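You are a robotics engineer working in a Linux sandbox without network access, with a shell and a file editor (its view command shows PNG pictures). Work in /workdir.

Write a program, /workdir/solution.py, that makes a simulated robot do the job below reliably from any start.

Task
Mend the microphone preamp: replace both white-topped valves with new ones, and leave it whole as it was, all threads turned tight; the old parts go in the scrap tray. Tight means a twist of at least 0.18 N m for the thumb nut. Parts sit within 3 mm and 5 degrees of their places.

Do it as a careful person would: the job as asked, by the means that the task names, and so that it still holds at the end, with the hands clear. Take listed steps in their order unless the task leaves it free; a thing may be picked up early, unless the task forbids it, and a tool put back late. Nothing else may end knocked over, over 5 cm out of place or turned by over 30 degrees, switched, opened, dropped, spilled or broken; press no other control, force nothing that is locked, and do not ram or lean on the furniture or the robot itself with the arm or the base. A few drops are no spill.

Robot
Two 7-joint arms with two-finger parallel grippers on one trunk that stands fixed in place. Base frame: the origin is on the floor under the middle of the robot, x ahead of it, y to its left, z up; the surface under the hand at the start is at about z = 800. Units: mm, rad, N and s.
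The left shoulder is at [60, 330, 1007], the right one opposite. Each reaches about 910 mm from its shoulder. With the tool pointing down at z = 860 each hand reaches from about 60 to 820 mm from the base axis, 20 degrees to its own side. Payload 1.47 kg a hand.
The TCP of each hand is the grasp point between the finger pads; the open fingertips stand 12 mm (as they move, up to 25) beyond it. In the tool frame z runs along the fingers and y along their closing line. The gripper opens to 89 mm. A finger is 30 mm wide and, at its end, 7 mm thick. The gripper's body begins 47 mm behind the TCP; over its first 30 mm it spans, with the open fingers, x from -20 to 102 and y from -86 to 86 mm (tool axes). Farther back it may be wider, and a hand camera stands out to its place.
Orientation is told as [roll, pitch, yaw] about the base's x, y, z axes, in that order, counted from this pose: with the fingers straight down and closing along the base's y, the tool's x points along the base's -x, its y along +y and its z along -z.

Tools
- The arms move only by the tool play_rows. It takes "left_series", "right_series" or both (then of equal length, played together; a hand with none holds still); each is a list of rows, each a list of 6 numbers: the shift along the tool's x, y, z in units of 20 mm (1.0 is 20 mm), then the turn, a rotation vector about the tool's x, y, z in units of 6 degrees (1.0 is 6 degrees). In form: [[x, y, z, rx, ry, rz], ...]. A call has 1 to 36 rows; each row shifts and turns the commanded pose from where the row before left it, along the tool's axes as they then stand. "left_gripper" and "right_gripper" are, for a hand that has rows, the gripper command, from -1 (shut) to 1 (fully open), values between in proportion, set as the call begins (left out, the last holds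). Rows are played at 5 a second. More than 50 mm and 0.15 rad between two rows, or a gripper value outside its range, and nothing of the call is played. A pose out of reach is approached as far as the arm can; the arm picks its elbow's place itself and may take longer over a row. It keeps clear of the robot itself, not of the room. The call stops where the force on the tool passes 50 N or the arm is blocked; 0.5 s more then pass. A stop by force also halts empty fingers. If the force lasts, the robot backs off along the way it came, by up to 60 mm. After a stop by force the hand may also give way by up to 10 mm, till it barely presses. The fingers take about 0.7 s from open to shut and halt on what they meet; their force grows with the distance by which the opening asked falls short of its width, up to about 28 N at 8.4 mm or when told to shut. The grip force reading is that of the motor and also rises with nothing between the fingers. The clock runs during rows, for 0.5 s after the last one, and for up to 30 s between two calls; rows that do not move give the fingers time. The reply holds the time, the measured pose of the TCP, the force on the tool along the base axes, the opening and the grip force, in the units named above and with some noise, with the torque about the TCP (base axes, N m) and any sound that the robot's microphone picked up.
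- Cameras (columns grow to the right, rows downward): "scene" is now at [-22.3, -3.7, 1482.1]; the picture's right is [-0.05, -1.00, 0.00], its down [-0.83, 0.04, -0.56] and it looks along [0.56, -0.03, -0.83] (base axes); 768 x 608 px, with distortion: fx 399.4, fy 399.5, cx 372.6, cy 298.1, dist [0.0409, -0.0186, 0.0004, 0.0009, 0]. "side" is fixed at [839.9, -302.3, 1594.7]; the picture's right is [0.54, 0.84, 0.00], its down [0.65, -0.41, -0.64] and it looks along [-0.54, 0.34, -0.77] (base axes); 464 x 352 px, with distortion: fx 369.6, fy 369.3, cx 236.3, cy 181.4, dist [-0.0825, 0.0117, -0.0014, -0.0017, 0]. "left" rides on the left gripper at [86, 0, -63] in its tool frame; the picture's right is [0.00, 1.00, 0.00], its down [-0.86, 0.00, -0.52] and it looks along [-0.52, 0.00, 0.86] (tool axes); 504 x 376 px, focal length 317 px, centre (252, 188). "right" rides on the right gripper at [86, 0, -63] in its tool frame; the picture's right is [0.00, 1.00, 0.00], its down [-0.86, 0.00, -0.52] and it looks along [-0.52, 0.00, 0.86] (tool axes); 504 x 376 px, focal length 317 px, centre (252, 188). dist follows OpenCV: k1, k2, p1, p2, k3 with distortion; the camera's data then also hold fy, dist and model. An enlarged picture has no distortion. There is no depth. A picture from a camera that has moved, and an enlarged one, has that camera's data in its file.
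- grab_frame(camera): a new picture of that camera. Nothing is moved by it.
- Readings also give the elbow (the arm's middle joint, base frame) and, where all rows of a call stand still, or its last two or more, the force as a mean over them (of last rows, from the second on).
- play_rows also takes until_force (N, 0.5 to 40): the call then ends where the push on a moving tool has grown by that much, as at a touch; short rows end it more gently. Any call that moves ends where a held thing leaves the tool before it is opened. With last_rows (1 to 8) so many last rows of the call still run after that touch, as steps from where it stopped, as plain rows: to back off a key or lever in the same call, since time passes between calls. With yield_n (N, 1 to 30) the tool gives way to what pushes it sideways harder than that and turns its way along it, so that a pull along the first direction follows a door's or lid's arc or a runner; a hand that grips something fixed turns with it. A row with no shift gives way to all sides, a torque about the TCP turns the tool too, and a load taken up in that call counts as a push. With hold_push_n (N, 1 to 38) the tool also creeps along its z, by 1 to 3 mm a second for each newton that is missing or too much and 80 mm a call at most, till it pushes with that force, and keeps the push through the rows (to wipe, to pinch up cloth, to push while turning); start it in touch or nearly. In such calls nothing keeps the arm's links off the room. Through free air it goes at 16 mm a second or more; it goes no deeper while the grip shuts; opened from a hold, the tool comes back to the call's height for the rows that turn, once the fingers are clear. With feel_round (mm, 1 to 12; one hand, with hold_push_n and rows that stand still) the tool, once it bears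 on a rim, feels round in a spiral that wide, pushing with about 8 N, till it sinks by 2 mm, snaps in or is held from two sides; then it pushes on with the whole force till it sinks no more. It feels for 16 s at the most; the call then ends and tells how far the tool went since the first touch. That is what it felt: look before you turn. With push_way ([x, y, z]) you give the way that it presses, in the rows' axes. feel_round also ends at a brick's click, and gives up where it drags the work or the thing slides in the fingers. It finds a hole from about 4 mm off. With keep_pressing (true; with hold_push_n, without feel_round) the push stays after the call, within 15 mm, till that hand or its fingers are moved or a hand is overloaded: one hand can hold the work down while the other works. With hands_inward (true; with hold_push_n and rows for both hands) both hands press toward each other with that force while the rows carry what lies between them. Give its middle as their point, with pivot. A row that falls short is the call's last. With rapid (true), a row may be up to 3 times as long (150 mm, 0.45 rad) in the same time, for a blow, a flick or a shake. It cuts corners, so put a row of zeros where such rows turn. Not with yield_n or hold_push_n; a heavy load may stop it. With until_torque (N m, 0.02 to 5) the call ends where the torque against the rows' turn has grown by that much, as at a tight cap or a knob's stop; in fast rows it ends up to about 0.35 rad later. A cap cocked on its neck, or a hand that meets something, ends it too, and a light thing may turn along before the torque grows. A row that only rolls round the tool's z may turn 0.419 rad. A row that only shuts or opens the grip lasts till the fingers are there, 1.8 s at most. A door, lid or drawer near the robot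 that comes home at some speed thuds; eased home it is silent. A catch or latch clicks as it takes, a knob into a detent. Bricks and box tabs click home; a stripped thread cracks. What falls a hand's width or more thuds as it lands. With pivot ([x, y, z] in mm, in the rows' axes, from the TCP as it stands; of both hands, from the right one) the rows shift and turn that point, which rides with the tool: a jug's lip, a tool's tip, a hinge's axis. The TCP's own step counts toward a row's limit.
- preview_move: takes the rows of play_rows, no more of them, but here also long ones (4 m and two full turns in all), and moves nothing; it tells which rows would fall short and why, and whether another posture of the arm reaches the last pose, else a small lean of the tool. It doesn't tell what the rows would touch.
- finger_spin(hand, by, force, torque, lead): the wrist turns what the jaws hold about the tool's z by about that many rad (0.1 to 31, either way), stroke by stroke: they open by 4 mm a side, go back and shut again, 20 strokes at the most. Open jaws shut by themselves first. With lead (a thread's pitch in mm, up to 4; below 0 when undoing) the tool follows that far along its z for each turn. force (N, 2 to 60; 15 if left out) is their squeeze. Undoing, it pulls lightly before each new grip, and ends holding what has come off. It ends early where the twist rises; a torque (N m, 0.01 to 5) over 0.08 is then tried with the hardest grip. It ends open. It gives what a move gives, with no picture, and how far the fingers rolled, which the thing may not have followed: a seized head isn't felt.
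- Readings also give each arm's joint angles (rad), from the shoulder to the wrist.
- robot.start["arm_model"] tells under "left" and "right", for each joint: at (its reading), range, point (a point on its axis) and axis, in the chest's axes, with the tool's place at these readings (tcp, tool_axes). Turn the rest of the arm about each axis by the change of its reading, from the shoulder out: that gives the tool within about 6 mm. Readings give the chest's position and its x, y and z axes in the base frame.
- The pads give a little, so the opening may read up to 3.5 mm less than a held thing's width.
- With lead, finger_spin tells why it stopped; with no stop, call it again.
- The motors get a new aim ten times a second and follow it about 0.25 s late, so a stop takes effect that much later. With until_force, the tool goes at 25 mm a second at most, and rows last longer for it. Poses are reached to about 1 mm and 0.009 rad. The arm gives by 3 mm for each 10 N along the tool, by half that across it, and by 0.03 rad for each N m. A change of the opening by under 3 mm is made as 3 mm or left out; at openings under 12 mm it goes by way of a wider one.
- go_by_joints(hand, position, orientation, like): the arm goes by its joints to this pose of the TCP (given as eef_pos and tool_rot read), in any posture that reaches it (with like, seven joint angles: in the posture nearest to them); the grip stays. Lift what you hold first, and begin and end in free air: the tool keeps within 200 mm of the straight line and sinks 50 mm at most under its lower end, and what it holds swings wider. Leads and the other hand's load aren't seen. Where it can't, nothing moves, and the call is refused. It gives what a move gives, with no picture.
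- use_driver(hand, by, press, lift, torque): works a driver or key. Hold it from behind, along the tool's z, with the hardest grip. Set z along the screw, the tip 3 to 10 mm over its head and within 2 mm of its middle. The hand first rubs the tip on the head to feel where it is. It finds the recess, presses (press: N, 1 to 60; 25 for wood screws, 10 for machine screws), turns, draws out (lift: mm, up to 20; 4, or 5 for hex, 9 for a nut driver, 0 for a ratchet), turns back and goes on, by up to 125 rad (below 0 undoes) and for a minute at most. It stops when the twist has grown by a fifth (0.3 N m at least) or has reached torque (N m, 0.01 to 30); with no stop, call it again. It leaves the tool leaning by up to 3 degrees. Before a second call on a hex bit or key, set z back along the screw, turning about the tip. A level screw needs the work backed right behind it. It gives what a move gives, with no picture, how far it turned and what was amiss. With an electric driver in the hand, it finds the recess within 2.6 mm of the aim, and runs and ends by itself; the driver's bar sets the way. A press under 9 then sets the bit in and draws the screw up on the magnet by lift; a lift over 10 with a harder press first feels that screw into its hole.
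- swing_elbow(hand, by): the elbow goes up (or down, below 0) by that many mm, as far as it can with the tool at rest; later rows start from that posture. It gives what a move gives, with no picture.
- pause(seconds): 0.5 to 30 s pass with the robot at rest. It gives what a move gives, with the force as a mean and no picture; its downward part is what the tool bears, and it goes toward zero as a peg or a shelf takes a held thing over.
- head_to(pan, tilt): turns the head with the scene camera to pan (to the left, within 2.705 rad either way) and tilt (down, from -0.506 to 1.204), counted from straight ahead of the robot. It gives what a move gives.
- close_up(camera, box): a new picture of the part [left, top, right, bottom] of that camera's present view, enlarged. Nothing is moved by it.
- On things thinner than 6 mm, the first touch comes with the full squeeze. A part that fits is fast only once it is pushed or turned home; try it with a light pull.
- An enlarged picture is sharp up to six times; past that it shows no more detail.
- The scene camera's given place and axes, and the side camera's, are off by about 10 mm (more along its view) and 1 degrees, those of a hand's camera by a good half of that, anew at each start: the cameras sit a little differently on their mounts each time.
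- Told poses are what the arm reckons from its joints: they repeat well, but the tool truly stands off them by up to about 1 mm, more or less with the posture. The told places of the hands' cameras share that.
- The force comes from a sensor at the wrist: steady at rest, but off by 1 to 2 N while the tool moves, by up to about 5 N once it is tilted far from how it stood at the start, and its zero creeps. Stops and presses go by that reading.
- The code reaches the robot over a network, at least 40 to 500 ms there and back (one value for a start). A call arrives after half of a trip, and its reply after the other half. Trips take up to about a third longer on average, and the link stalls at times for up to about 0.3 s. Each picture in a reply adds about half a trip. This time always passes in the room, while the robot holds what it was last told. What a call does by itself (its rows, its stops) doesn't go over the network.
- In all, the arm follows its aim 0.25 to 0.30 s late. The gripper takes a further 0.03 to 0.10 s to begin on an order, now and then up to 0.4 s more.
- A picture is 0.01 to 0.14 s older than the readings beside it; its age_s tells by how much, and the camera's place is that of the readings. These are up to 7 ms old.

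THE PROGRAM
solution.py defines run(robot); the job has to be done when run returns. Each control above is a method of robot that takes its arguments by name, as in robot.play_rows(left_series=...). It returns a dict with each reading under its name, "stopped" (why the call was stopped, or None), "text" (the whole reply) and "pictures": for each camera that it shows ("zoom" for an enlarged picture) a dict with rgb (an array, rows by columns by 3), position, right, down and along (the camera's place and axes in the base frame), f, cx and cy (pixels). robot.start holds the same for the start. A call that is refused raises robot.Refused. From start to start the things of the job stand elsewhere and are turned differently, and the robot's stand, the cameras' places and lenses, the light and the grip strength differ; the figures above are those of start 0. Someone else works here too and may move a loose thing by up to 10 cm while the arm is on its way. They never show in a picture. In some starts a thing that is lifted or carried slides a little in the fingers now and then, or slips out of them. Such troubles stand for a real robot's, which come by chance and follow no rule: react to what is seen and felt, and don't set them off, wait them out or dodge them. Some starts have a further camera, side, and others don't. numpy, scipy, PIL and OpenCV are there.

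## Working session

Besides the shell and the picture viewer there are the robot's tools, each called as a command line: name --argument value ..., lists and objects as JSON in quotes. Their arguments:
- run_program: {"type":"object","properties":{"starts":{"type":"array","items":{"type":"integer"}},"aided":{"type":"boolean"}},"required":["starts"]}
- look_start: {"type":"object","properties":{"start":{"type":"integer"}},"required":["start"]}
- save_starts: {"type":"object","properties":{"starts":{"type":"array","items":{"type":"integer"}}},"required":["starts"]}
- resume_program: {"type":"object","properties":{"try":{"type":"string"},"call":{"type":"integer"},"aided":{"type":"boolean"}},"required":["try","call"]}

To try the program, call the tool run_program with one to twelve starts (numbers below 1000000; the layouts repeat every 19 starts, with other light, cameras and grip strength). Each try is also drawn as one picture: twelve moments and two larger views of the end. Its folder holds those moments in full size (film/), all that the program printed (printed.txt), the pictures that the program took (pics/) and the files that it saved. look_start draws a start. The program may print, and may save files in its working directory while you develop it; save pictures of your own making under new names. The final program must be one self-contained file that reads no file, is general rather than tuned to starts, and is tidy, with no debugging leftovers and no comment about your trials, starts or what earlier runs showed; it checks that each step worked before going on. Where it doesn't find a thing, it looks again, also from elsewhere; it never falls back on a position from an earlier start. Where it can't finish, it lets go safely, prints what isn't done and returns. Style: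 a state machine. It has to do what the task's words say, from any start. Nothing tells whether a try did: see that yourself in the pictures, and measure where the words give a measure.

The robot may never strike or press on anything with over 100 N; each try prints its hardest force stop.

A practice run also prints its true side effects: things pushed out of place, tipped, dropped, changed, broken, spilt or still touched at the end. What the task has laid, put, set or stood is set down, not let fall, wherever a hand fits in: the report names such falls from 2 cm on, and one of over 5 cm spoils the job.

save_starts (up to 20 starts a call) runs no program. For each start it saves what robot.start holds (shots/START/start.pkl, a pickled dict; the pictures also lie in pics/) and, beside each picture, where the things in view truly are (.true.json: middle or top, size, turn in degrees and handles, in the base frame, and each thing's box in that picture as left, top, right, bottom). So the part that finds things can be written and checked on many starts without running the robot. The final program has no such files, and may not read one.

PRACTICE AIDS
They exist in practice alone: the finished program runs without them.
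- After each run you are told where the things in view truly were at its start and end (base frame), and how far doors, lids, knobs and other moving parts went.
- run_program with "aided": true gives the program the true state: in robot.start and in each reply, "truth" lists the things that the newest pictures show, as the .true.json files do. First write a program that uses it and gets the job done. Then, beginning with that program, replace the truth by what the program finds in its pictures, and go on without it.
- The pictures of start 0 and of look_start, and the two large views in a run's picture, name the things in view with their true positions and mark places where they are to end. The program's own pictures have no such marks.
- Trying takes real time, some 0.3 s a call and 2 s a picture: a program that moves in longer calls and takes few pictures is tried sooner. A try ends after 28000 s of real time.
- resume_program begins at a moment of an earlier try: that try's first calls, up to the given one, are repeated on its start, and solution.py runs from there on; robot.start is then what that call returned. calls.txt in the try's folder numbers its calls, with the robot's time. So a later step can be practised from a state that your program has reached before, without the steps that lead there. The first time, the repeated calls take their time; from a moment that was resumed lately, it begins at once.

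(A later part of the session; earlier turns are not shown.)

```bash
cd /workdir; cat src/a_base.py src/b_see.py
```

```text
"""Replace the white-topped valves of the microphone preamp.

The job is a state machine (class Job). Lengths are in mm, angles in rad, forces in N.
"""
import itertools
from collections import Counter
from contextlib import contextmanager, suppress
from dataclasses import dataclass, replace

import cv2
import numpy as np
from scipy import ndimage
from scipy.optimize import least_squares, minimize
from scipy.spatial.transform import Rotation

DEG = np.pi / 180
UP = np.array([0.0, 0.0, 1.0])
NO_POINTS = np.zeros((0, 3))

# Sizes of the things; the heights are counted from the floor.
TABLE = 800.0
CHASSIS_TOP = TABLE + 52
GUARD_SIZE = np.array([185.0, 51.0, 75.0])
GUARD_TOP = CHASSIS_TOP + GUARD_SIZE[2]
STUD_TOP = GUARD_TOP + 11
GUARD_PERCH = 13.5
NUT_RADIUS, NUT_HEIGHT, NUT_PITCH = 13.5, 15.0, 1.0
NUT_TOP = GUARD_TOP + NUT_HEIGHT
HUB_RADIUS, HUB_HEIGHT = 8.7, 4.5
VALVE_RADIUS, VALVE_LENGTH = 11.0, 60.0
VALVE_FOOT = CHASSIS_TOP + 2
VALVE_TOP = VALVE_FOOT + VALVE_LENGTH
SOCKET_TOP = VALVE_FOOT + 7.2
SOCKETS = (-69.0, -27.0, 27.0, 69.0)
TRAY_SIZE = np.array([125.0, 80.0, 30.0])
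TRAY_FLOOR = TABLE + 3
HOLDER_SIZE = np.array([100.0, 45.0, 16.0])
NUT_SIZE = np.array([2 * NUT_RADIUS, 2 * NUT_RADIUS, NUT_HEIGHT])
LYING_VALVE = np.array([VALVE_LENGTH, 2 * VALVE_RADIUS, 2 * VALVE_RADIUS])
STANDING_VALVE = LYING_VALVE[::-1]
NUT_CIRCLES, SOCKET_CIRCLES, GUARD_CIRCLES = (13.1, 3.5), (13.0, 6.8), (4.4,)
CLUTTER_TOP = TABLE + 66
STAND_FRONT = 216.0


# ---------------------------------------------------------------- geometry

def unit(vector):
    return np.asarray(vector, float) / np.linalg.norm(vector)


def wrap(angle, period=2 * np.pi):
    return (angle + period / 2) % period - period / 2


def heading(angle):
    return np.array([np.cos(angle), np.sin(angle), 0.0])


def bearing(vector):
    return float(np.arctan2(vector[1], vector[0]))


def at(place, z):
    return np.array([place[0], place[1], z], float)


def turn(rotvec):
    return Rotation.from_rotvec(rotvec).as_matrix()


def rotvec_of(matrix):
    return Rotation.from_matrix(matrix).as_rotvec()


def angle_between(axes, other):
    return float(np.linalg.norm(rotvec_of(axes.T @ other)))


def frame(z, x):
    """Axes with the given z, and their x as near as can be to the given one."""
    z = unit(z)
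    x = unit(x - z * np.dot(x, z))
    return np.stack([x, np.cross(z, x), z], axis=1)


def downward(side, lean=0.0, toward=0.0):
    """Tool axes: fingers down, camera on the given side, then the fingers leaned toward a bearing."""
    return turn(-lean * heading(toward + np.pi / 2)) @ frame(-UP, heading(side))


def circle(radius, z=0.0, count=36):
    angles = np.linspace(0, 2 * np.pi, count, endpoint=False)
    return np.stack([radius * np.cos(angles), radius * np.sin(angles), np.full(count, z)], axis=1)


def corners(size):
    """Corners of a box that stands on the origin."""
    return np.array(list(itertools.product((-0.5, 0.5), (-0.5, 0.5), (0.0, 1.0)))) * size


def rolled(size):
    """The size of a box after a quarter turn about its length."""
    return size[[0, 2, 1]]


def lattice(size, step=12.0):
    """Points throughout a box that stands on the origin."""
    shares = [np.linspace(low, low + 1, int(np.ceil(length / step)) + 1) for low, length in zip((-0.5, -0.5, 0), size)]
    return np.array(list(itertools.product(*shares))) * size


@dataclass
class Spot:
    """Where a thing is on the bench, and how it is turned about the vertical."""
    x: float
    y: float
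    yaw: float = 0.0

    @property
    def xy(self):
        return np.array([self.x, self.y])

    def turned_to(self, yaw):
        return Spot(self.x, self.y, yaw)

    def point(self, along=0.0, across=0.0, z=0.0):
        return self.carry(np.array([along, across, z]))

    def carry(self, points):
        """From the thing's own axes to the base frame."""
        c, s = np.cos(self.yaw), np.sin(self.yaw)
        return points @ np.array([[c, s, 0], [-s, c, 0], [0, 0, 1]]) + [self.x, self.y, 0.0]

    def own(self, points):
        """From the base frame to the thing's own axes."""
        c, s = np.cos(self.yaw), np.sin(self.yaw)
        return (points - [self.x, self.y, 0.0]) @ np.array([[c, -s, 0], [s, c, 0], [0, 0, 1]])

    def gap(self, other):
        return float(np.linalg.norm(self.xy - other.xy))


class Grid:
    """A rectangle of the bench in square cells; the first index runs along x."""

    def __init__(self, low, high, step):
        self.low, self.step = np.array(low[:2], float), step
        self.x, self.y = np.meshgrid(np.arange(low[0], high[0], step), np.arange(low[1], high[1], step),
                                     indexing="ij")
        self.shape = self.x.shape

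    @classmethod
    def around(cls, middle, reach, step):
        return cls(np.asarray(middle[:2]) - reach, np.asarray(middle[:2]) + reach + step / 2, step)

    def points(self, z):
        return np.stack([self.x, self.y, np.full(self.shape, z)], axis=-1)

    def place(self, index):
        return self.low + np.asarray(index) * self.step

    def cells(self, points):
        index = np.rint((points[..., :2] - self.low) / self.step).astype(int)
        return index[..., 0].clip(0, self.shape[0] - 1), index[..., 1].clip(0, self.shape[1] - 1)

    def read(self, values, points):
        return values[self.cells(points)]

    def distance_from(self, marked):
        return ndimage.distance_transform_edt(~marked) * self.step if marked.any() else np.full(self.shape, 1e3)

    def offsets(self, reach):
        """The level offsets of a square kernel's cells from its middle."""
        count = int(np.ceil(reach / self.step))
        return np.stack(np.mgrid[-count:count + 1, -count:count + 1, 0:1], axis=-1)[:, :, 0] * self.step

    def disc(self, radius, hole=0.0):
        """A round kernel."""
        distance = np.linalg.norm(self.offsets(radius), axis=-1)
        return ((distance <= radius) & (distance >= hole)).astype(np.uint8)

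    def beyond(self, size, yaw, reach):
        """A kernel that tells how far its cells lie outside a rectangle (below 0: inside)."""
        own = Spot(0, 0, yaw).own(self.offsets(np.linalg.norm(size[:2]) / 2 + 1.5 * reach))
        return (abs(own) - size / 2)[..., :2].max(axis=-1)


class View:
    """A picture with its camera.

    The mount corrects the camera's place and turn, in its own axes; blinds are convex bodies in its way."""

    def __init__(self, picture, mount=np.zeros(6), blinds=()):
        self.picture, self.blinds = picture, list(blinds)
        self.rgb = np.asarray(picture["rgb"], np.float32)
        axes = np.stack([picture["right"], picture["down"], picture["along"]], axis=1)
        self.origin = picture["position"] + axes @ mount[:3]
        self.axes = axes @ turn(mount[3:])
        self.focal = np.array([picture["f"], picture.get("fy", picture["f"])], float)
        self.centre = np.array([picture["cx"], picture["cy"]], float)
        self.dist = picture.get("dist")

    def project(self, points):
        local = (np.asarray(points, float) - self.origin) @ self.axes
        flat = local[..., :2] / np.maximum(local[..., 2:], 1.0)
        if self.dist is not None:
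            k1, k2, p1, p2, k3 = self.dist
            x, y = flat[..., 0], flat[..., 1]
            r2 = np.minimum(x * x + y * y, 2.0)
            gain = 1 + k1 * r2 + k2 * r2 ** 2 + k3 * r2 ** 3
            flat = np.stack([x * gain + 2 * p1 * x * y + p2 * (r2 + 2 * x * x),
                             y * gain + p1 * (r2 + 2 * y * y) + 2 * p2 * x * y], axis=-1)
        return flat * self.focal + self.centre - 0.5

    def covers(self, points, border=2):
        pixels = self.project(points)
        return ((pixels >= border) & (pixels <= np.array(self.rgb.shape[1::-1]) - 1 - border)).all(axis=-1)

    def pixel_size(self, point):
        return np.linalg.norm(point - self.origin) / self.focal[0]

    def sample(self, points, image=None):
        """The picture (or an image of its size) at a two-dimensional array of points."""
        pixels = self.project(points).astype(np.float32)
        return cv2.remap(self.rgb if image is None else image, pixels[..., 0], pixels[..., 1],
                         cv2.INTER_LINEAR, borderMode=cv2.BORDER_REPLICATE)

    def plan(self, grid, z):
        """The picture as a plan of the level at height z."""
        points = grid.points(z)
        ratio = grid.step / self.pixel_size(points[grid.shape[0] // 2, grid.shape[1] // 2])
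        return self.sample(points, cv2.GaussianBlur(self.rgb, (0, 0), 0.4 * ratio) if ratio > 1.5 else None)

    def onto(self, points, z):
        """Where the lines of sight through the points meet the level at height z."""
        rays = points - self.origin
        return self.origin + rays * ((z - self.origin[2]) / rays[..., 2:])

    def shadow(self, grid, body, z):
        """The cells at height z that a convex body hides."""
        body = body[body[:, 2] < self.origin[2] - 10]
        mask = np.zeros(grid.shape, np.uint8)
        if len(body) > 2:
            cells = np.clip((self.onto(body, z)[:, 1::-1] - grid.low[::-1]) / grid.step, -2e4, 2e4)
            cv2.fillConvexPoly(mask, cv2.convexHull(np.rint(cells).astype(np.int32)), 1)
        return mask > 0

    def shows(self, grid, z, bodies=()):
        """The cells at height z that are in the picture, and hidden neither by blinds nor by these bodies."""
        cells = self.covers(grid.points(z))
        for body in [*self.blinds, *bodies]:
            cells &= ~self.shadow(grid, body, z)
        return cells


# ---------------------------------------------------------------- seeing

GUARD_SHOWS, VALVE_SHOWS = 0.8, 0.52


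def ramp(values, low, high):
    return np.clip((values - low) / (high - low), 0, 1).astype(np.float32)


def brightness(rgb):
    return rgb.mean(axis=-1) + 4


def yellowness(rgb):
    """Near 1 on brass and wood; near 0 on grey, red and orange."""
    red, green, blue = np.moveaxis(rgb + 6, -1, 0)
    return ramp((green - blue) / green, 0.15, 0.35) * ramp(green / red, 0.52, 0.62) * ramp(red / green, 0.98, 1.08)


def brassiness(rgb):
    """Yellow, or the white and lemon of brass that glares."""
    red, green, _ = np.moveaxis(rgb, -1, 0)
    return np.maximum(yellowness(rgb), ramp(np.minimum(red, green), 195, 220))


def redness(rgb):
    red, green, blue = np.moveaxis(rgb + 6, -1, 0)
    return ramp(red / np.maximum(green, blue), 1.4, 2.0) * ramp(blue / green, 0.55, 0.7)


def woodiness(rgb):
    """The holder's wood and its white label, in a picture scaled so that the bench is 100."""
    red, green, blue = np.moveaxis(rgb + 4, -1, 0)
    wood = ramp((red - blue) / red, 0.22, 0.36) * ramp(green / red, 0.55, 0.65) * ramp(red, 70, 100)
    label = ramp(np.minimum(red, blue), 125, 145)
    return cv2.morphologyEx(np.maximum(wood, label), cv2.MORPH_CLOSE, np.ones((3, 3)))


def darkness(rgb):
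    """The guard's dark grey, in a picture scaled so that the bench is 100."""
    return ramp(-rgb.max(axis=-1), -68, -52)


def mean_in(image, kernel):
    return cv2.filter2D(image.astype(np.float32), -1, (kernel / kernel.sum()).astype(np.float32),
                        borderType=cv2.BORDER_REPLICATE)


def peak(image):
    return np.unravel_index(np.argmax(image), image.shape)


def descend(cost, start, step):
    simplex = start + np.vstack([np.zeros(len(start)), np.eye(len(start)) * step])
    return minimize(cost, start, method="Nelder-Mead", options=dict(initial_simplex=simplex, xatol=0.05, fatol=5e-4))


def outline(view, body, spot, count=120):
    """Points on the edge of a convex body as the view shows it, and the ways out from them.

    The points are in the body's axes, the ways out are level and in the base frame."""
    flat = view.onto(spot.carry(body), body[:, 2].max())
    hull = cv2.convexHull(flat[:, :2].astype(np.float32), returnPoints=False).ravel()
    following = np.roll(hull, -1)
    sides = flat[following] - flat[hull]
    lengths = np.linalg.norm(sides, axis=1)
    ends = np.cumsum(lengths)
    run = (np.arange(count) + 0.5) * ends[-1] / count
    side = np.searchsorted(ends, run)
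    share = (1 - (ends[side] - run) / lengths[side])[:, None]
    points = body[hull[side]] * (1 - share) + body[following[side]] * share
    return points, np.cross(sides[side], UP) / lengths[side, None]


def fit_outline(view, image, body, spot, widths=(5.0, 2.5, 1.0)):
    """Shift and turn a convex body till its outline lies where the image falls off. Gives its spot and that fall."""
    size = np.linalg.norm(body[:, :2], axis=1).max()
    pixel = view.pixel_size(spot.point(z=body[:, 2].max()))
    for width in np.maximum(widths, 1.2 * pixel):
        smooth = cv2.GaussianBlur(image, (0, 0), width / pixel)
        points, outward = outline(view, body, spot)

        def moved(change, start=spot):
            return Spot(start.x + change[0], start.y + change[1], start.yaw + change[2] / size)

        def rise(change):
            edge = moved(change).carry(points)
            both = view.project(np.stack([edge + outward * width, edge - outward * width]))
            outer, inner = ndimage.map_coordinates(smooth, [both[..., 1], both[..., 0]], order=1, mode="nearest")
            return float((outer - inner).mean())

        best = descend(rise, np.zeros(3), width)
        spot = moved(best.x)
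    return spot, -best.fun


def find_circle(view, near, radii, reach):
    """Level circles round one middle, within reach of a point and at its height.

    Gives their spot, and how well the picture's edges follow them (1 is all the way round)."""
    step = max(max(radii) / 40, 0.5 * view.pixel_size(near))
    grid = Grid.around(near, reach + max(radii) + 2, step)
    light = cv2.GaussianBlur(np.log(brightness(view.plan(grid, near[2]))), (0, 0), 1.8)
    slope = np.stack(np.gradient(light), axis=-1) @ [1, 1j]
    grain = slope ** 2 / (abs(slope) ** 2 + (3 * np.median(abs(slope))) ** 2 + 1e-9)
    offsets = grid.offsets(max(radii) + 2) @ [1, 1j, 0]
    weight = sum(np.exp(-((abs(offsets) - radius) / (2 * step)) ** 2) / np.sqrt(radius) for radius in radii)
    kernel = weight / weight.sum() * np.exp(2j * np.angle(offsets))
    score = sum(cv2.filter2D(np.float32(part(grain)), -1, np.float32(part(kernel))) for part in (np.real, np.imag))
    score *= np.linalg.norm(grid.points(near[2]) - near, axis=-1) < reach
    labels, _ = ndimage.label(score >= 0.85 * score.max())
    crown = (score - 0.85 * score.max() + 1e-6) * (labels == labels[peak(score)])
    return Spot(*grid.place(ndimage.center_of_mass(crown))), float(score.max())


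def spot_nut(view, grid, foot, allowed=True):
    """The most nut-like patch on the grid: brass, as wide as the nut, with nothing yellow round it."""
    z = foot + NUT_HEIGHT
    rgb = view.plan(grid, z)
    brass = brassiness(rgb) * view.covers(grid.points(z))
    score = mean_in(brass, grid.disc(12, 5)) - 2 * mean_in(yellowness(rgb), grid.disc(24, 19))
    light = brightness(rgb)
    if foot > TABLE:
        score *= ramp(mean_in(light, grid.disc(12, 5)) / mean_in(light, grid.disc(23, 17)), 1.0, 1.5)
    else:
        score -= mean_in(brass, grid.disc(24, 19))
    index = peak(score * allowed)
    return Spot(*grid.place(index)) if (score * allowed)[index] > 0.4 else None


def find_nut(view, near, reach, foot):
    """The nut's axis, if the nut stands at that height within reach of a place."""
    spot = spot_nut(view, Grid.around(near, reach, 1.0), foot)
    if spot is None:
        return None
    spot, roundness = find_circle(view, spot.point(z=foot + NUT_HEIGHT), NUT_CIRCLES, 7)
    return spot if roundness > 0.35 else None


def find_hub(view, nut_top):
    """The spot of the nut's hub, if the nut lies upside down and so shows it."""
    spot, _ = find_circle(view, nut_top, (HUB_RADIUS, NUT_CIRCLES[1]), 5)
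    return spot if find_circle(view, spot.point(z=nut_top[2]), (HUB_RADIUS,), 1.5)[1] > 0.2 else None


def edge_strength(view, log_rgb, spot, size, z):
    """How clearly the long edges of a level rectangle show."""
    along = np.linspace(-0.48, 0.48, 48) * size[0]
    strength = 0.0
    for side in (-0.5, 0.5):
        lines = [np.stack([along, np.full(48, side * size[1] + off), np.full(48, z)], axis=1) for off in (-1.2, 1.2)]
        first, second = view.sample(spot.carry(np.array(lines)), log_rgb)
        strength += np.tanh(np.linalg.norm((first - second).reshape(6, 8, 3).mean(axis=1), axis=1) / 0.4).mean()
    return strength


def find_guard_turn(view, hole, z=GUARD_TOP, span=np.pi / 2):
    """The spot of the guard's hole, turned within a span till it fits the guard's edges; and how clear these are."""
    blur = max(0.7, 0.6 / view.pixel_size(hole.point(z=z)))
    log_rgb = cv2.GaussianBlur(np.log(view.rgb + 8), (0, 0), blur)
    spots = [hole.turned_to(hole.yaw + change) for change in np.arange(-span, span, 0.2 * DEG)]
    strength = ndimage.gaussian_filter1d([edge_strength(view, log_rgb, spot, GUARD_SIZE, z) for spot in spots], 2)
    return spots[np.argmax(strength)], float(strength.max())


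def read_socket(view, socket):
    """Whether a socket is empty, or holds an old valve (white top) or a sound one; the view is from above."""
    if find_circle(view, socket.point(z=SOCKET_TOP), SOCKET_CIRCLES, 6)[1] > 0.66:
        return "empty"
    chassis = np.array([[(along, across, CHASSIS_TOP) for along in range(-12, 13, 2)] for across in (-24, 24)])
    dome = np.array([circle(radius, VALVE_TOP - drop) for radius, drop in ((3, 5), (5, 6), (7, 7), (8.5, 9))])
    ground, top = (brightness(view.sample(socket.carry(points))) for points in (chassis, dome))
    return "old" if np.percentile(top, 25) > 1.2 * np.median(ground) else "sound"


def read_tray(view, tray):
    """Points 2 mm apart on what lies in the red tray, and how many valves would cover as much."""
    points = tray.carry(Grid(8 - TRAY_SIZE / 2, TRAY_SIZE / 2 - 7, 2.0).points(TRAY_FLOOR + 10))
    grid = Grid.around(tray.xy, TRAY_SIZE[0], 2.0)
    covered = grid.read(view.shows(grid, TRAY_FLOOR + 10), points) & (redness(view.sample(points)) < 0.3)
    return points[large_patches(covered, 25)], int(np.ceil((4 * covered.sum() - 300) / 880))


def bare_bench(view, grid, open_cells):
    """Those of the open cells in which the view shows the bench's even grey."""
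    log_rgb = cv2.GaussianBlur(np.log(view.plan(grid, TABLE) + 6), (0, 0), 1.6 / grid.step)
    light = log_rgb.mean(axis=-1)
    tint = log_rgb - light[..., None]
    slope = np.linalg.norm(np.gradient(log_rgb, grid.step, axis=(0, 1)), axis=(0, 3)) / np.sqrt(3)
    even = open_cells & (slope < 0.018) & (np.linalg.norm(tint, axis=-1) < 0.25)
    if even.sum() < 50:
        return even
    typical = even & (light >= np.median(light[even]))
    change = light - np.median(light[typical])
    return (even & (np.linalg.norm(tint - np.median(tint[typical], axis=0), axis=-1) < 0.09)
            & (change > -0.7) & (change < 0.3))


def large_patches(mask, cells):
    labels, _ = ndimage.label(mask)
    return mask & (np.bincount(labels.ravel()) >= cells)[labels]


def find_box(looks, grid, sizes, allowed=True):
    """The size and the spot of a box that stands on the bench in one of these sizes, or None.

    A look is a view and an image of the box's colour in it."""
    best = (0.9, None)
    for (view, image), size in itertools.product(looks, sizes):
        z = TABLE + size[2]
        signed = (2 * view.sample(grid.points(z), image) - 1) * view.shows(grid, z)
        for yaw in np.arange(0, np.pi, 6 * DEG):
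            beyond = grid.beyond(size, yaw, 14)
            score = (mean_in(signed, beyond < -1) - mean_in(signed, (beyond > 2) & (beyond < 14))) * allowed
            if score.max() > best[0]:
                best = (score.max(), (view, image, Spot(*grid.place(peak(score)), yaw)))
    if best[1] is None:
        return None
    view, image, near = best[1]
    fits = [(size, *fit_outline(view, image, corners(size) + UP * TABLE, near)) for size in sizes]
    size, spot, _ = max(fits, key=lambda fit: fit[2])
    return (size, spot.turned_to(wrap(spot.yaw, np.pi))) if spot.gap(near) < 30 else None


def spot_valves(view, grid, bare, allowed):
    """Spots at which something as large as a lying valve breaks the bare bench."""
    light = np.log(brightness(view.plan(grid, TABLE + VALVE_RADIUS)))
    weight = cv2.GaussianBlur(bare.astype(np.float32), (0, 0), 12 / grid.step)
    bench = cv2.GaussianBlur(light * bare, (0, 0), 12 / grid.step) / (weight + 1e-6)
    other = ramp(cv2.dilate(abs(light - bench), np.ones((2, 2))), 0.1, 0.45) * (allowed & ~bare & (weight > 0.02))
    scores = []
    yaws = np.arange(0, np.pi, 10 * DEG)
    for yaw in yaws:
        beyond = grid.beyond(LYING_VALVE - [4, 0, 0], yaw, 11)
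        rim = (beyond > 3) & (beyond < 11)
        scores.append((mean_in(other, beyond < -3) - 1.3 * mean_in(other, rim)) * ramp(mean_in(bare, rim), 0.1, 0.3))
    score, found = np.max(scores, axis=0), []
    while score.max() > 0.45:
        index = peak(score)
        found.append(Spot(*grid.place(index), yaws[np.argmax([each[index] for each in scores])]))
        along, across = np.moveaxis(abs(found[-1].own(grid.points(0))[..., :2]), -1, 0)
        score[(along < 45) & (across < 20)] = 0
    return found


def valve_marks():
    """What a valve shows, as pairs of points of which the second is the lighter one.

    A point is (from the pins' ends, sideways, toward the viewer). Gives the pairs, and for each the weight of its
    contrast, the weight of a contrast either way, and whether it tells that the top is dark."""
    heights = np.linspace(42.5, 57.5, 12)
    radii = np.interp(heights, [42, 48, 52, 55, 56, 60], [11, 11, 9.2, 5.5, 2.6, 0])
    slopes = np.arctan(-np.gradient(radii, heights))
    dome = [[(height + gap * np.sin(slope), side * (radius + gap * np.cos(slope)), 0) for gap in (-1.2, 1.2)]
            for height, radius, slope in zip(heights, radii, slopes) for side in (-1, 1)]
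    collar = [[(height, side * across, 5.5) for height in (44.5, 36)] for side in (-1, 1) for across in (8, 9, 10)]
    micas = [[(height + step, 9.6 * np.sin(arc), 9.6 * np.cos(arc)) for step in (off, 0)]
             for height in (15.0, 39.3) for arc in np.linspace(-1.1, 1.1, 9) for off in (-1.6, 1.6)]
    anode, glass = ([[(height, side * (radius + gap), 0) for gap in (-1.2, 1.2)]
                     for height in np.linspace(18, 36, 8) for side in (-1, 1)] for radius in (6.0, VALVE_RADIUS))
    plain = [[(height, side * (across + gap), 0) for gap in (-0.8, 0.8)] for side in (-1, 1)
             for height, across in ((0, 8), (0, 10), (2, 9), (3, 10.5), (4.5, 9), (-3.6, 2), (-3.6, 4), (-6, 1))]
    ends = [[(54.3 - height, side * across, 0), (height, side * across, 0)] for side in (-1, 1)
            for height, across in ((-3, 1), (-3, 2), (-1, 4), (-1, 5.5), (8, 9), (11, 9.5))]
    parts = [(dome, 0.28, 0, 1), (collar, 0.12, 0, 1), (ends, 0.1, 0, 1), (micas, 0.35, 0, 0), (anode, 0.15, 0, 0),
             (glass, 0.1, 0, 0), (plain, 0, -0.15, 0)]
    return (np.concatenate([part[0] for part in parts]),
            *np.array([(signed / len(pairs), either / len(pairs), top) for pairs, signed, either, top in parts
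                       for _ in pairs]).T)


VALVE_PAIRS, VALVE_SIGNED, VALVE_EITHER, VALVE_DARK = valve_marks()


def valve_match(view, log_light, middles, ways, white=False):
    """How well valves with these middles, and these ways from pins to top, match the picture (1 is very well)."""
    sideways = np.cross(ways, view.origin - middles)
    sideways /= np.linalg.norm(sideways, axis=-1, keepdims=True)
    axes = np.stack([ways, sideways, np.cross(sideways, ways)], axis=1)
    points = middles[:, None] + (VALVE_PAIRS.reshape(-1, 3) - [VALVE_LENGTH / 2, 0, 0]) @ axes
    pixels = view.project(points)
    light = ndimage.map_coordinates(log_light, [pixels[..., 1], pixels[..., 0]], order=1, mode="nearest")
    contrast = np.tanh((light[:, 1::2] - light[:, ::2]) / 0.3)
    return contrast @ (VALVE_SIGNED * (1 - 2 * white * VALVE_DARK)) + abs(contrast) @ VALVE_EITHER


def valve_light(view, point, blur):
    return cv2.GaussianBlur(np.log(brightness(view.rgb) + 6), (0, 0), max(0.5, blur / view.pixel_size(point)))


def find_valve(view, near, reach=6.0, sweep=12 * DEG, white=False):
    """A lying valve close to a spot, either way round. Gives its spot (yaw: from pins to top) and its match."""
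    z = TABLE + VALVE_RADIUS

    def match(log_light, poses):
        poses = np.atleast_2d(poses)
        yaws = near.yaw + poses[:, 2] / 25
        return valve_match(view, log_light, near.carry(np.c_[poses[:, :2], np.full(len(poses), z)]),
                           np.stack([np.cos(yaws), np.sin(yaws), 0 * yaws], axis=1), white)

    rough, sharp = (valve_light(view, near.point(z=z), blur) for blur in (0.7, 0.4))
    results = []
    for flip in (0, np.pi):
        poses = np.array(list(itertools.product(np.arange(-reach - 3, reach + 3.1, 1.0),
                                                np.arange(-reach, reach + 0.1, 1.5),
                                                25 * (flip + np.arange(-sweep, sweep + 0.01, 4 * DEG)))))
        rough_match = np.concatenate([match(rough, some) for some in np.array_split(poses, 20)])
        results += [descend(lambda pose: -match(sharp, pose)[0], start, 0.7)
                    for start in poses[np.argsort(-rough_match)[:3]]]
    best = min(results, key=lambda result: result.fun)
    return Spot(*near.point(*best.x[:2])[:2], wrap(near.yaw + best.x[2] / 25)), -best.fun
```

```bash
cd /workdir; cat src/c_hand.py src/d_bench.py
```

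```text
# ---------------------------------------------------------------- the hands

CAMERA = np.array([86.0, 0.0, -63.0])
SIGHT = np.array([-0.5175, 0.0, 0.8557])
LEVEL_LEAN = 31.2 * DEG
FULL_OPENING = 88.9
WRIST = 247.0
STILL = [0.0] * 6


class Trouble(Exception):
    """A step did not work out; the job may try it again."""


class Missing(Trouble):
    """A thing is not where it was taken to be."""

    def __init__(self, name, what="is not where it was"):
        super().__init__(f"the {name} {what}")
        self.name = name


class Slipped(Missing):
    """A thing has left the fingers."""


class Link:
    """The robot, and its newest reply."""

    def __init__(self, robot):
        self.robot = robot
        self.reply = robot.start

    def call(self, control, **arguments):
        try:
            self.reply = getattr(self.robot, control)(**arguments)
        except self.robot.Refused as refusal:
            raise Trouble(f"{control} was refused: {refusal}") from None
        return self.reply

    def picture(self, camera, box=None):
        if box is None:
            return self.robot.grab_frame(camera=camera)["pictures"][camera]
        return self.robot.close_up(camera=camera, box=box)["pictures"]["zoom"]


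def fingertip(opening):
    """How far the fingertips stand beyond the TCP."""
    return float(np.interp(opening, [0, 22, 33, 44, 58, 71, 89], [25, 25.8, 25.6, 24.3, 22.1, 19.1, 13]))


def finger_points(opening, side):
    """Points on one finger and its links, in the tool's axes; the lowest lie closest together."""
    tip, inner = fingertip(opening), opening / 2
    points = []
    for height in (0, 5, 10, 15, 22, 30, 40, 52):
        points += [(x, side * y, tip - height) for x in np.linspace(-15, 15, 11 if height < 16 else 5)
                   for y in (inner, inner + 8)]
        if height >= 10:
            points += [(x, side * (inner + np.interp(height, [35, 52], [17, 21])), tip - height)
                       for x in np.linspace(-12, 12, 7)]
    knuckle = np.array([62 + 0.36 * (opening - 22), -45])
    for y, z in [*np.linspace([inner + 21, tip - 52], knuckle, 5)[1:], knuckle - [0, 20]]:
        points += [(x, side * y, z) for x in (-15, 0, 15)]
    return np.array(points)


def body_points():
    """Points on the gripper's body, the box on its back, the camera with its bracket, and the wrist."""
    boxes = [((48, 108, 33), 0, -80), ((72, 106, 70), 0, -150), ((30, 40, 42), -48, -119),
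             ((36, 36, 45), 88, -95), ((40, 20, 40), 55, -125)]
    return np.vstack([lattice(np.array(size), 14) + (x, 0, z) for size, x, z in boxes]
                     + [circle(50, z, 16) for z in range(-165, -310, -20)])


BODY_POINTS = body_points()


def hand_points(opening):
    return np.vstack([finger_points(opening, -1), finger_points(opening, 1), BODY_POINTS])


def sight_pose(target, distance, axes):
    """The place of the TCP from which the hand's camera looks at the target."""
    return target - axes @ (SIGHT * distance + CAMERA)


class Hand:
    """One arm. It keeps count of its commanded pose, from which all rows go on.

    Its mount is its camera's error, its bias is how far off it reckons its own place."""

    def __init__(self, link, name):
        self.link, self.name = link, name
        start = link.robot.start
        model = start["arm_model"][name]
        self.shoulder = np.array(start["chest position"]) + model["point"][0]
        self.roll_sign = -np.sign(np.dot(model["axis"][6], model["tool_axes"][2]))
        self.mount, self.bias = np.zeros(6), np.zeros(3)
        self.place, self.axes = self.measured()

    def read(self, reading):
        return np.array(self.link.reply[f"{self.name}_{reading}"], float)

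    @property
    def opening(self):
        return float(self.read("gripper_width"))

    def measured(self):
        turned = Rotation.from_euler("xyz", self.read("tool_rot")).as_matrix()
        return self.read("eef_pos") - self.bias, turned @ downward(np.pi)

    def sync(self):
        self.place, self.axes = self.measured()

    def outward(self, place):
        return bearing(place[:2] - self.shoulder[:2])

    def stance(self, place, axes):
        """How far the wrist is from the shoulder, and how far its last joint is from the middle of its range."""
        to_shoulder = self.shoulder - (place - WRIST * axes[:, 2])
        along = to_shoulder @ axes[:, 2]
        across = to_shoulder - along * axes[:, 2]
        stretch = np.hypot(along, np.linalg.norm(across) - 76)
        to_elbow = to_shoulder * 0.55 + UP * np.sqrt(max(325 ** 2 - stretch ** 2 / 4, 0)) * 0.5
        return stretch, float(np.arctan2(-to_elbow @ axes[:, 1], -to_elbow @ axes[:, 0]))

    def reaches(self, place, axes, farthest=636):
        stretch, roll = self.stance(place, axes)
        return 230 < stretch < farthest and abs(roll) < 155 * DEG

    def eased(self, place, axes):
        """The pose, leaned outward as little as it takes to reach it."""
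        hinge = -heading(self.outward(place) + np.pi / 2)
        options = [turn(hinge * lean) @ axes for lean in np.arange(0, 46, 2) * DEG]
        return place, next((each for each in options if self.stance(place, each)[0] < 630), axes)

    def angles(self, place, axes, roll=None):
        """The camera's side and the lean, counted so that the last joint stays within its range."""
        swing = np.cross(-UP, axes[:, 2])
        swing *= np.arccos(np.clip(-axes[2, 2], -1, 1)) / max(np.linalg.norm(swing), 1e-9)
        roll = self.stance(place, axes)[1] if roll is None else roll
        expected = self.outward(place - WRIST * axes[:, 2]) + roll
        return np.array([expected + wrap(bearing(turn(-swing) @ axes[:, 0]) - expected), swing[0], swing[1]])

    def path(self, poses, step=45.0, sweep=0.14):
        """Legs of evenly spaced poses, from the commanded pose through the given ones."""
        place = self.place
        angles = self.angles(place, self.axes, self.roll_sign * self.read("joint angles")[6])
        legs = []
        for goal, axes in poses:
            change = self.angles(goal, axes) - angles
            if abs(wrap(change[0])) < 10 * DEG and np.linalg.norm(goal - place) < 100:
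                change[0] = wrap(change[0])
            turning = abs(change[0]) + np.linalg.norm(change[1:])
            count = int(max(1, np.ceil(np.linalg.norm(goal - place) / step), np.ceil(turning / sweep)))
            leg = []
            for share in np.arange(1, count + 1) / count:
                side, *swing = angles + change * share
                leg.append((place + (goal - place) * share, turn([*swing, 0.0]) @ downward(side)))
            legs.append(leg)
            place, angles = goal, angles + change
        return legs

    def rows(self, poses):
        place, axes, rows = self.place, self.axes, []
        for goal, goal_axes in poses:
            rows.append([*map(float, axes.T @ (goal - place) / 20),
                         *map(float, rotvec_of(axes.T @ goal_axes) / (6 * DEG))])
            place, axes = goal, goal_axes
        return rows

    def play(self, rows, opening=None, **options):
        if opening is not None:
            options[f"{self.name}_gripper"] = float(np.clip(2 * opening / FULL_OPENING - 1, -1, 1))
        return self.link.call("play_rows", **{f"{self.name}_series": rows}, **options)

    def mind_elbow(self):
        """Keep the elbow off the trunk, and the right one turned in, clear of the shelf on the wall."""
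        line = unit(self.place - WRIST * self.axes[:, 2] - self.shoulder)
        elbow = self.read("elbow") - self.shoulder
        elbow, up = elbow - line * (elbow @ line), UP - line * line[2]
        swivel = np.arctan2(elbow @ np.cross(up, line), elbow @ up)
        if abs(swivel) > 62 * DEG or (self.name == "right" and 3 * DEG < swivel < 28 * DEG):
            rise = np.linalg.norm(elbow) * np.linalg.norm(up) * (np.cos(44 * DEG) - np.cos(swivel))
            if abs(rise) > 10:
                self.link.call("swing_elbow", hand=self.name, by=float(rise))
                self.sync()

    def is_at(self, place, axes, slack):
        now, now_axes = self.measured()
        return np.linalg.norm(now - place) < 6 * slack and angle_between(now_axes, axes) < 3 * DEG * slack

    def follow(self, poses, opening=None, step=45.0, slack=1.0):
        """Go through free air by way of the poses; a last stretch that falls short is tried once more."""
        for goals in (poses, poses[-1:]):
            way = [pose for leg in self.path(goals, step) for pose in leg + leg[-1:]]
            for part in np.array_split(np.arange(len(way)), np.ceil(len(way) / 7) if step > 20 else 1):
                stopped = self.play(self.rows([way[index] for index in part]), opening)["stopped"]
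                if stopped:
                    self.sync()
                    raise Trouble(f"the {self.name} hand was stopped: {stopped}")
                self.place, self.axes = way[part[-1]]
                if part[-1] < len(way) - 1:
                    self.mind_elbow()
            if self.is_at(*poses[-1], slack):
                return
            self.sync()
            self.mind_elbow()
        raise Trouble(f"the {self.name} hand fell short of its aim")

    def go(self, place, axes=None, opening=None, step=45.0):
        self.follow([(place, self.axes if axes is None else axes)], opening, step)

    def settle(self, place, axes=None, opening=None, step=45.0):
        """Go, and take up what the arm misses by."""
        axes = self.axes if axes is None else axes
        self.go(place, axes, opening, step)
        if np.linalg.norm(self.measured()[0] - place) > 0.3:
            self.sync()
            self.go(place, axes)

    def creep(self, goal, force, slowly):
        length = np.linalg.norm(goal - self.place)
        slowly = min(slowly, length)
        marks = np.r_[np.linspace(0, length - slowly, int(np.ceil((length - slowly) / 3.5)) + 1)[1:],
                      np.linspace(length - slowly, length, int(np.ceil(slowly / 0.6)) + 1)[1:]]
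        rows = self.rows([(self.place + (goal - self.place) * mark / length, self.axes) for mark in marks])
        for first in range(0, len(rows), 36):
            if self.play(rows[first:first + 36], until_force=force)["stopped"]:
                self.sync()
                return True
        self.place = goal
        return False

    def feel(self, goal, force=2.5, slowly=0.0):
        """Go straight toward the goal, the last mm slowly, till the tool is pushed against. Tells whether it is.

        The force reading jumps at times, so a touch counts only if it comes again at the same place."""
        way, touched_at = unit(goal - self.place), None
        while self.creep(goal, force, slowly):
            if touched_at is not None and (self.place - touched_at) @ way < 1.0:
                return True
            if (goal - self.place) @ way < 1.5:
                return False
            touched_at, slowly = self.place, np.inf
        return False

    def press(self, rows, force, **options):
        """Play rows while pushing down, then ease off. Gives the height under the push, and the reply."""
        down = list(map(float, -self.axes[2]))
        reply = self.play(rows, hold_push_n=force, push_way=down, **options)
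        height = self.measured()[0][2]
        self.play([STILL] * 8, hold_push_n=2, push_way=down, yield_n=1)
        self.sync()
        return height, reply

    def blinds(self):
        """What stands in the camera's way, in the tool's axes."""
        swelling = corners(np.full(3, 8.0)) - 4 * UP
        return [(finger_points(self.opening, side)[:-9, None] + swelling).reshape(-1, 3) for side in (-1, 1)]

    def view(self, target=None, reach=None):
        """A picture by the hand's camera; with a target, enlarged to the part within reach of it."""
        place, axes = self.measured()
        blinds = [body @ axes.T + place for body in self.blinds()]
        picture = self.link.picture(self.name, None if target is None else self.box_round(target, reach))
        return View(dict(picture, position=picture["position"] - self.bias), self.mount, blinds)

    def box_round(self, target, reach):
        place, axes = self.measured()
        whole = dict(self.link.robot.start["pictures"][self.name], position=place + axes @ CAMERA,
                     right=axes[:, 1], down=axes @ np.cross(SIGHT, [0, 1, 0]), along=axes @ SIGHT)
        view = View(whole, self.mount)
        size = np.array(view.rgb.shape[1::-1], float)
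        half = size / 2 * np.clip(2 * reach / view.pixel_size(target) / size[1], 1 / 6, 1)
        middle = np.clip(view.project(target), half, size - half)
        return [int(round(side)) for side in (*(middle - half), *(middle + half))]


def fit_mount(sightings, guess):
    """The camera's error on its mount, and the nut's place, from sightings of the nut's top.

    A sighting is (picture, line of sight in the camera's axes, expected error in mm)."""
    def misses(values):
        out = [values[:3] / 6, values[3:6] / (0.7 * DEG), [(values[8] - NUT_TOP) / 0.7]]
        for picture, ray, error in sightings:
            view = View(picture, values[:6])
            out.append((view.onto(view.origin + view.axes @ ray, values[8]) - values[6:])[:2] / error)
        return np.concatenate(out)

    best = least_squares(misses, np.r_[np.zeros(6), guess.xy, NUT_TOP], loss="soft_l1", f_scale=2,
                         x_scale=[1, 1, 1, 0.01, 0.01, 0.01, 1, 1, 1])
    return best.x[:6], Spot(*best.x[6:8]), best.fun[7:]


# ---------------------------------------------------------------- the bench

@dataclass(eq=False)
class Thing:
    """A box that stands for a thing, or for a part of one."""
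    name: str
    size: np.ndarray
    spot: Spot
    foot: float = TABLE

    @property
    def top(self):
        return self.spot.point(z=self.foot + self.size[2])

    def raised(self, by):
        return replace(self, foot=self.foot + by)

    def shifted(self, by):
        return replace(self, spot=Spot(*(self.spot.xy + by[:2]), self.spot.yaw))

    def corners(self, margin=0.0):
        return self.spot.carry(corners(self.size + [2 * margin, 2 * margin, 0]) + UP * self.foot)

    def points(self):
        return self.spot.carry(lattice(self.size) + UP * self.foot)

    def distance(self, points):
        beyond = abs(self.spot.own(points) - UP * (self.foot + self.size[2] / 2)) - self.size / 2
        outside = np.linalg.norm(np.maximum(beyond, 0), axis=-1)
        if self.name != "tray":
            return outside
        from_wall = -beyond[..., :2].max(axis=-1) - 3
        return np.where(from_wall > 0, np.hypot(from_wall, outside), outside)

    def level_distance(self, points):
        return np.linalg.norm(np.maximum(abs(self.spot.own(points)) - self.size / 2, 0)[..., :2], axis=-1)


def lying_valve(view, near, name):
    """The new or stray valve that lies close to a spot, and how well it matches the picture."""
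    spot, match = find_valve(view, near, 8.0, 20 * DEG, white=name == "stray valve")
    return Thing(name, LYING_VALVE, spot), match


class Bench:
    """What is known of the preamp, of the loose things on and round it, and of the room between them."""

    def __init__(self):
        self.stud = Spot(450.0, 0.0)
        self.sockets = dict.fromkeys(SOCKETS, "unseen")
        self.things = []
        self.scrap = NO_POINTS
        self.front = np.inf
        self.bare = self.free = self.guard_fell = False
        self.grid = self.top = self.clutter = self.from_clutter = None

    def all(self, name):
        return [thing for thing in self.things if thing.name == name]

    def one(self, name):
        if not self.all(name):
            raise Missing(name, "is not in sight")
        return self.all(name)[0]

    def forget(self, *names):
        self.things = [thing for thing in self.things if thing.name not in names]

    @contextmanager
    def supposing(self, thing, moved):
        """The bench as it would be with a thing moved."""
        things, self.things = self.things, [other for other in self.things if other is not thing] + [moved]
        try:
            yield
        finally:
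            self.things = things

    def on_preamp(self, name, size, along=0.0, across=0.0, foot=CHASSIS_TOP):
        return Thing(name, np.array(size, float), Spot(*self.stud.point(along, across)[:2], self.stud.yaw), foot)

    def preamp(self):
        parts = [self.on_preamp("chassis", (232, 132, 52), across=-30, foot=TABLE),
                 *(self.on_preamp("knob", (24, 12, 38), along, 41, TABLE) for along in (-86, 86)),
                 self.on_preamp("transformers", (210, 55, 62), across=-65),
                 self.on_preamp("stud", (5, 5, STUD_TOP - CHASSIS_TOP))]
        return parts + [self.on_preamp("seated valve", STANDING_VALVE, along, foot=VALVE_FOOT)
                        for along, content in self.sockets.items() if content != "empty"]

    def clearance(self, points, but=None):
        """How far the points are from all things but one; what is low down is left to the touch."""
        gap = min(thing.distance(points).min() for thing in self.preamp() + self.things if thing is not but)
        if self.grid is None:
            return gap
        high = points[points[:, 2] > TABLE + 25]
        above = np.maximum(high[:, 2] - CLUTTER_TOP, 0)
        return min(gap, np.hypot(self.grid.read(self.from_clutter, high), above).min(initial=gap))

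    def room_for(self, size, keep_free):
        """For each cell, how ill it suits a thing of that size: it is bare, and best away from all else."""
        grid, points = self.grid, self.grid.points(TABLE)
        free = self.free & (self.from_clutter > 20) & (grid.x > self.front)
        for thing in self.preamp() + self.things:
            free &= thing.level_distance(points) > 3
        wanted = np.zeros(grid.shape, bool)
        wanted[grid.cells(keep_free[keep_free[:, 2] < TABLE + size[2] + 20])] = True
        cost = sum(weight * np.maximum(reach - grid.distance_from(cells), 0) ** 2
                   for cells, reach, weight in ((~free, 20, 0.3), (~self.top, 70, 0.04), (wanted, 40, 0.15)))
        return np.where(grid.distance_from(~free) > 3, cost, np.inf).astype(np.float32)

    def read(self, views, lacking, white):
        """Make out the bare bench, and the lacking things, in views from above. Gives spots that may hold a valve."""
        grid = self.grid = self.grid or Grid((STAND_FRONT, self.stud.y - 220), (960, self.stud.y + 320), 2.0)
        solids = [thing.corners(1) for thing in self.preamp() + self.all("guard")]
        shown = [view.shows(grid, TABLE, solids) for view in views]
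        bares = [bare_bench(view, grid, cells) for view, cells in zip(views, shown)]
        bare = self.bare = self.bare | large_patches(np.any(bares, axis=0), 800)
        top = np.maximum.accumulate(np.maximum.accumulate(bare, axis=0)[:, ::-1], axis=1)[:, ::-1]
        near_top = cv2.dilate(top.astype(np.uint8), grid.disc(14)) > 0
        self.top = top
        self.clutter = top & ~self.filled(bare) & np.any(shown, axis=0)
        overhead = [grid.read(cells, view.onto(grid.points(TABLE + 35), TABLE)) for view, cells in zip(views, bares)]
        self.free |= self.filled(bare) & self.filled(np.any(overhead, axis=0))
        self.read_boxes(views, bares, lacking)
        if "nut" in lacking:
            self.read_nut(views)
        self.sort_out_clutter()
        return self.likely_valves(views, bares, [cells & near_top for cells in shown], white)

    def filled(self, cells):
        return cv2.morphologyEx(cells.astype(np.uint8), cv2.MORPH_CLOSE, self.grid.disc(4)) > 0

    def sort_out_clutter(self):
        """Clutter is what stands on the bench and is none of the known things; under these the bench is free."""
        for thing in self.preamp() + self.things:
            near = thing.level_distance(self.grid.points(TABLE)) <= 14
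            self.clutter &= ~near
            self.front = min(self.front, thing.corners()[:, 0].min())
            if thing in self.things and thing.foot == TABLE:
                self.free |= near & self.top
        self.from_clutter = self.grid.distance_from(cv2.erode(self.clutter.astype(np.uint8), self.grid.disc(6)) > 0)

    def beside_preamp(self):
        return self.top & (self.preamp()[0].level_distance(self.grid.points(TABLE)) > 10)

    def read_boxes(self, views, bares, lacking):
        balanced = [(view, view.rgb * 100 / np.median(view.plan(self.grid, TABLE)[bare], axis=0))
                    for view, bare in zip(views, bares) if bare.any()]
        guard_sizes, beside = [GUARD_SIZE] + [rolled(GUARD_SIZE)] * self.guard_fell, self.beside_preamp()
        roomy = self.grid.distance_from(~self.free) > 15
        for name, sizes, colour, allowed in (("tray", [TRAY_SIZE], redness, beside),
                                             ("holder", [HOLDER_SIZE], woodiness, beside),
                                             ("guard", guard_sizes, darkness, beside & roomy)):
            if name in lacking:
                box = find_box([(view, colour(rgb)) for view, rgb in balanced], self.grid, sizes, allowed)
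                if box is not None:
                    self.things.append(Thing(name, *box))

    def read_nut(self, views):
        for view in views:
            spot = spot_nut(view, self.grid, TABLE, self.beside_preamp())
            spot = spot and find_nut(view, spot.xy, 20, TABLE)
            if spot is not None and not self.all("nut"):
                self.things.append(Thing("nut", NUT_SIZE, spot))

    def likely_valves(self, views, bares, shown, white):
        found, spots = [], []
        for view, bare, cells in zip(views, bares, shown):
            cells = cells & view.shows(self.grid, TABLE + VALVE_RADIUS, [thing.corners(1) for thing in self.things])
            found += [find_valve(view, spot, white=each) for spot in spot_valves(view, self.grid, bare, cells)
                      for each in {False, white}]
        for spot, match in sorted(found, key=lambda pair: -pair[1]):
            if match > 0.25 and all(spot.gap(other) > 20 for other in spots):
                spots.append(spot)
        return spots
```

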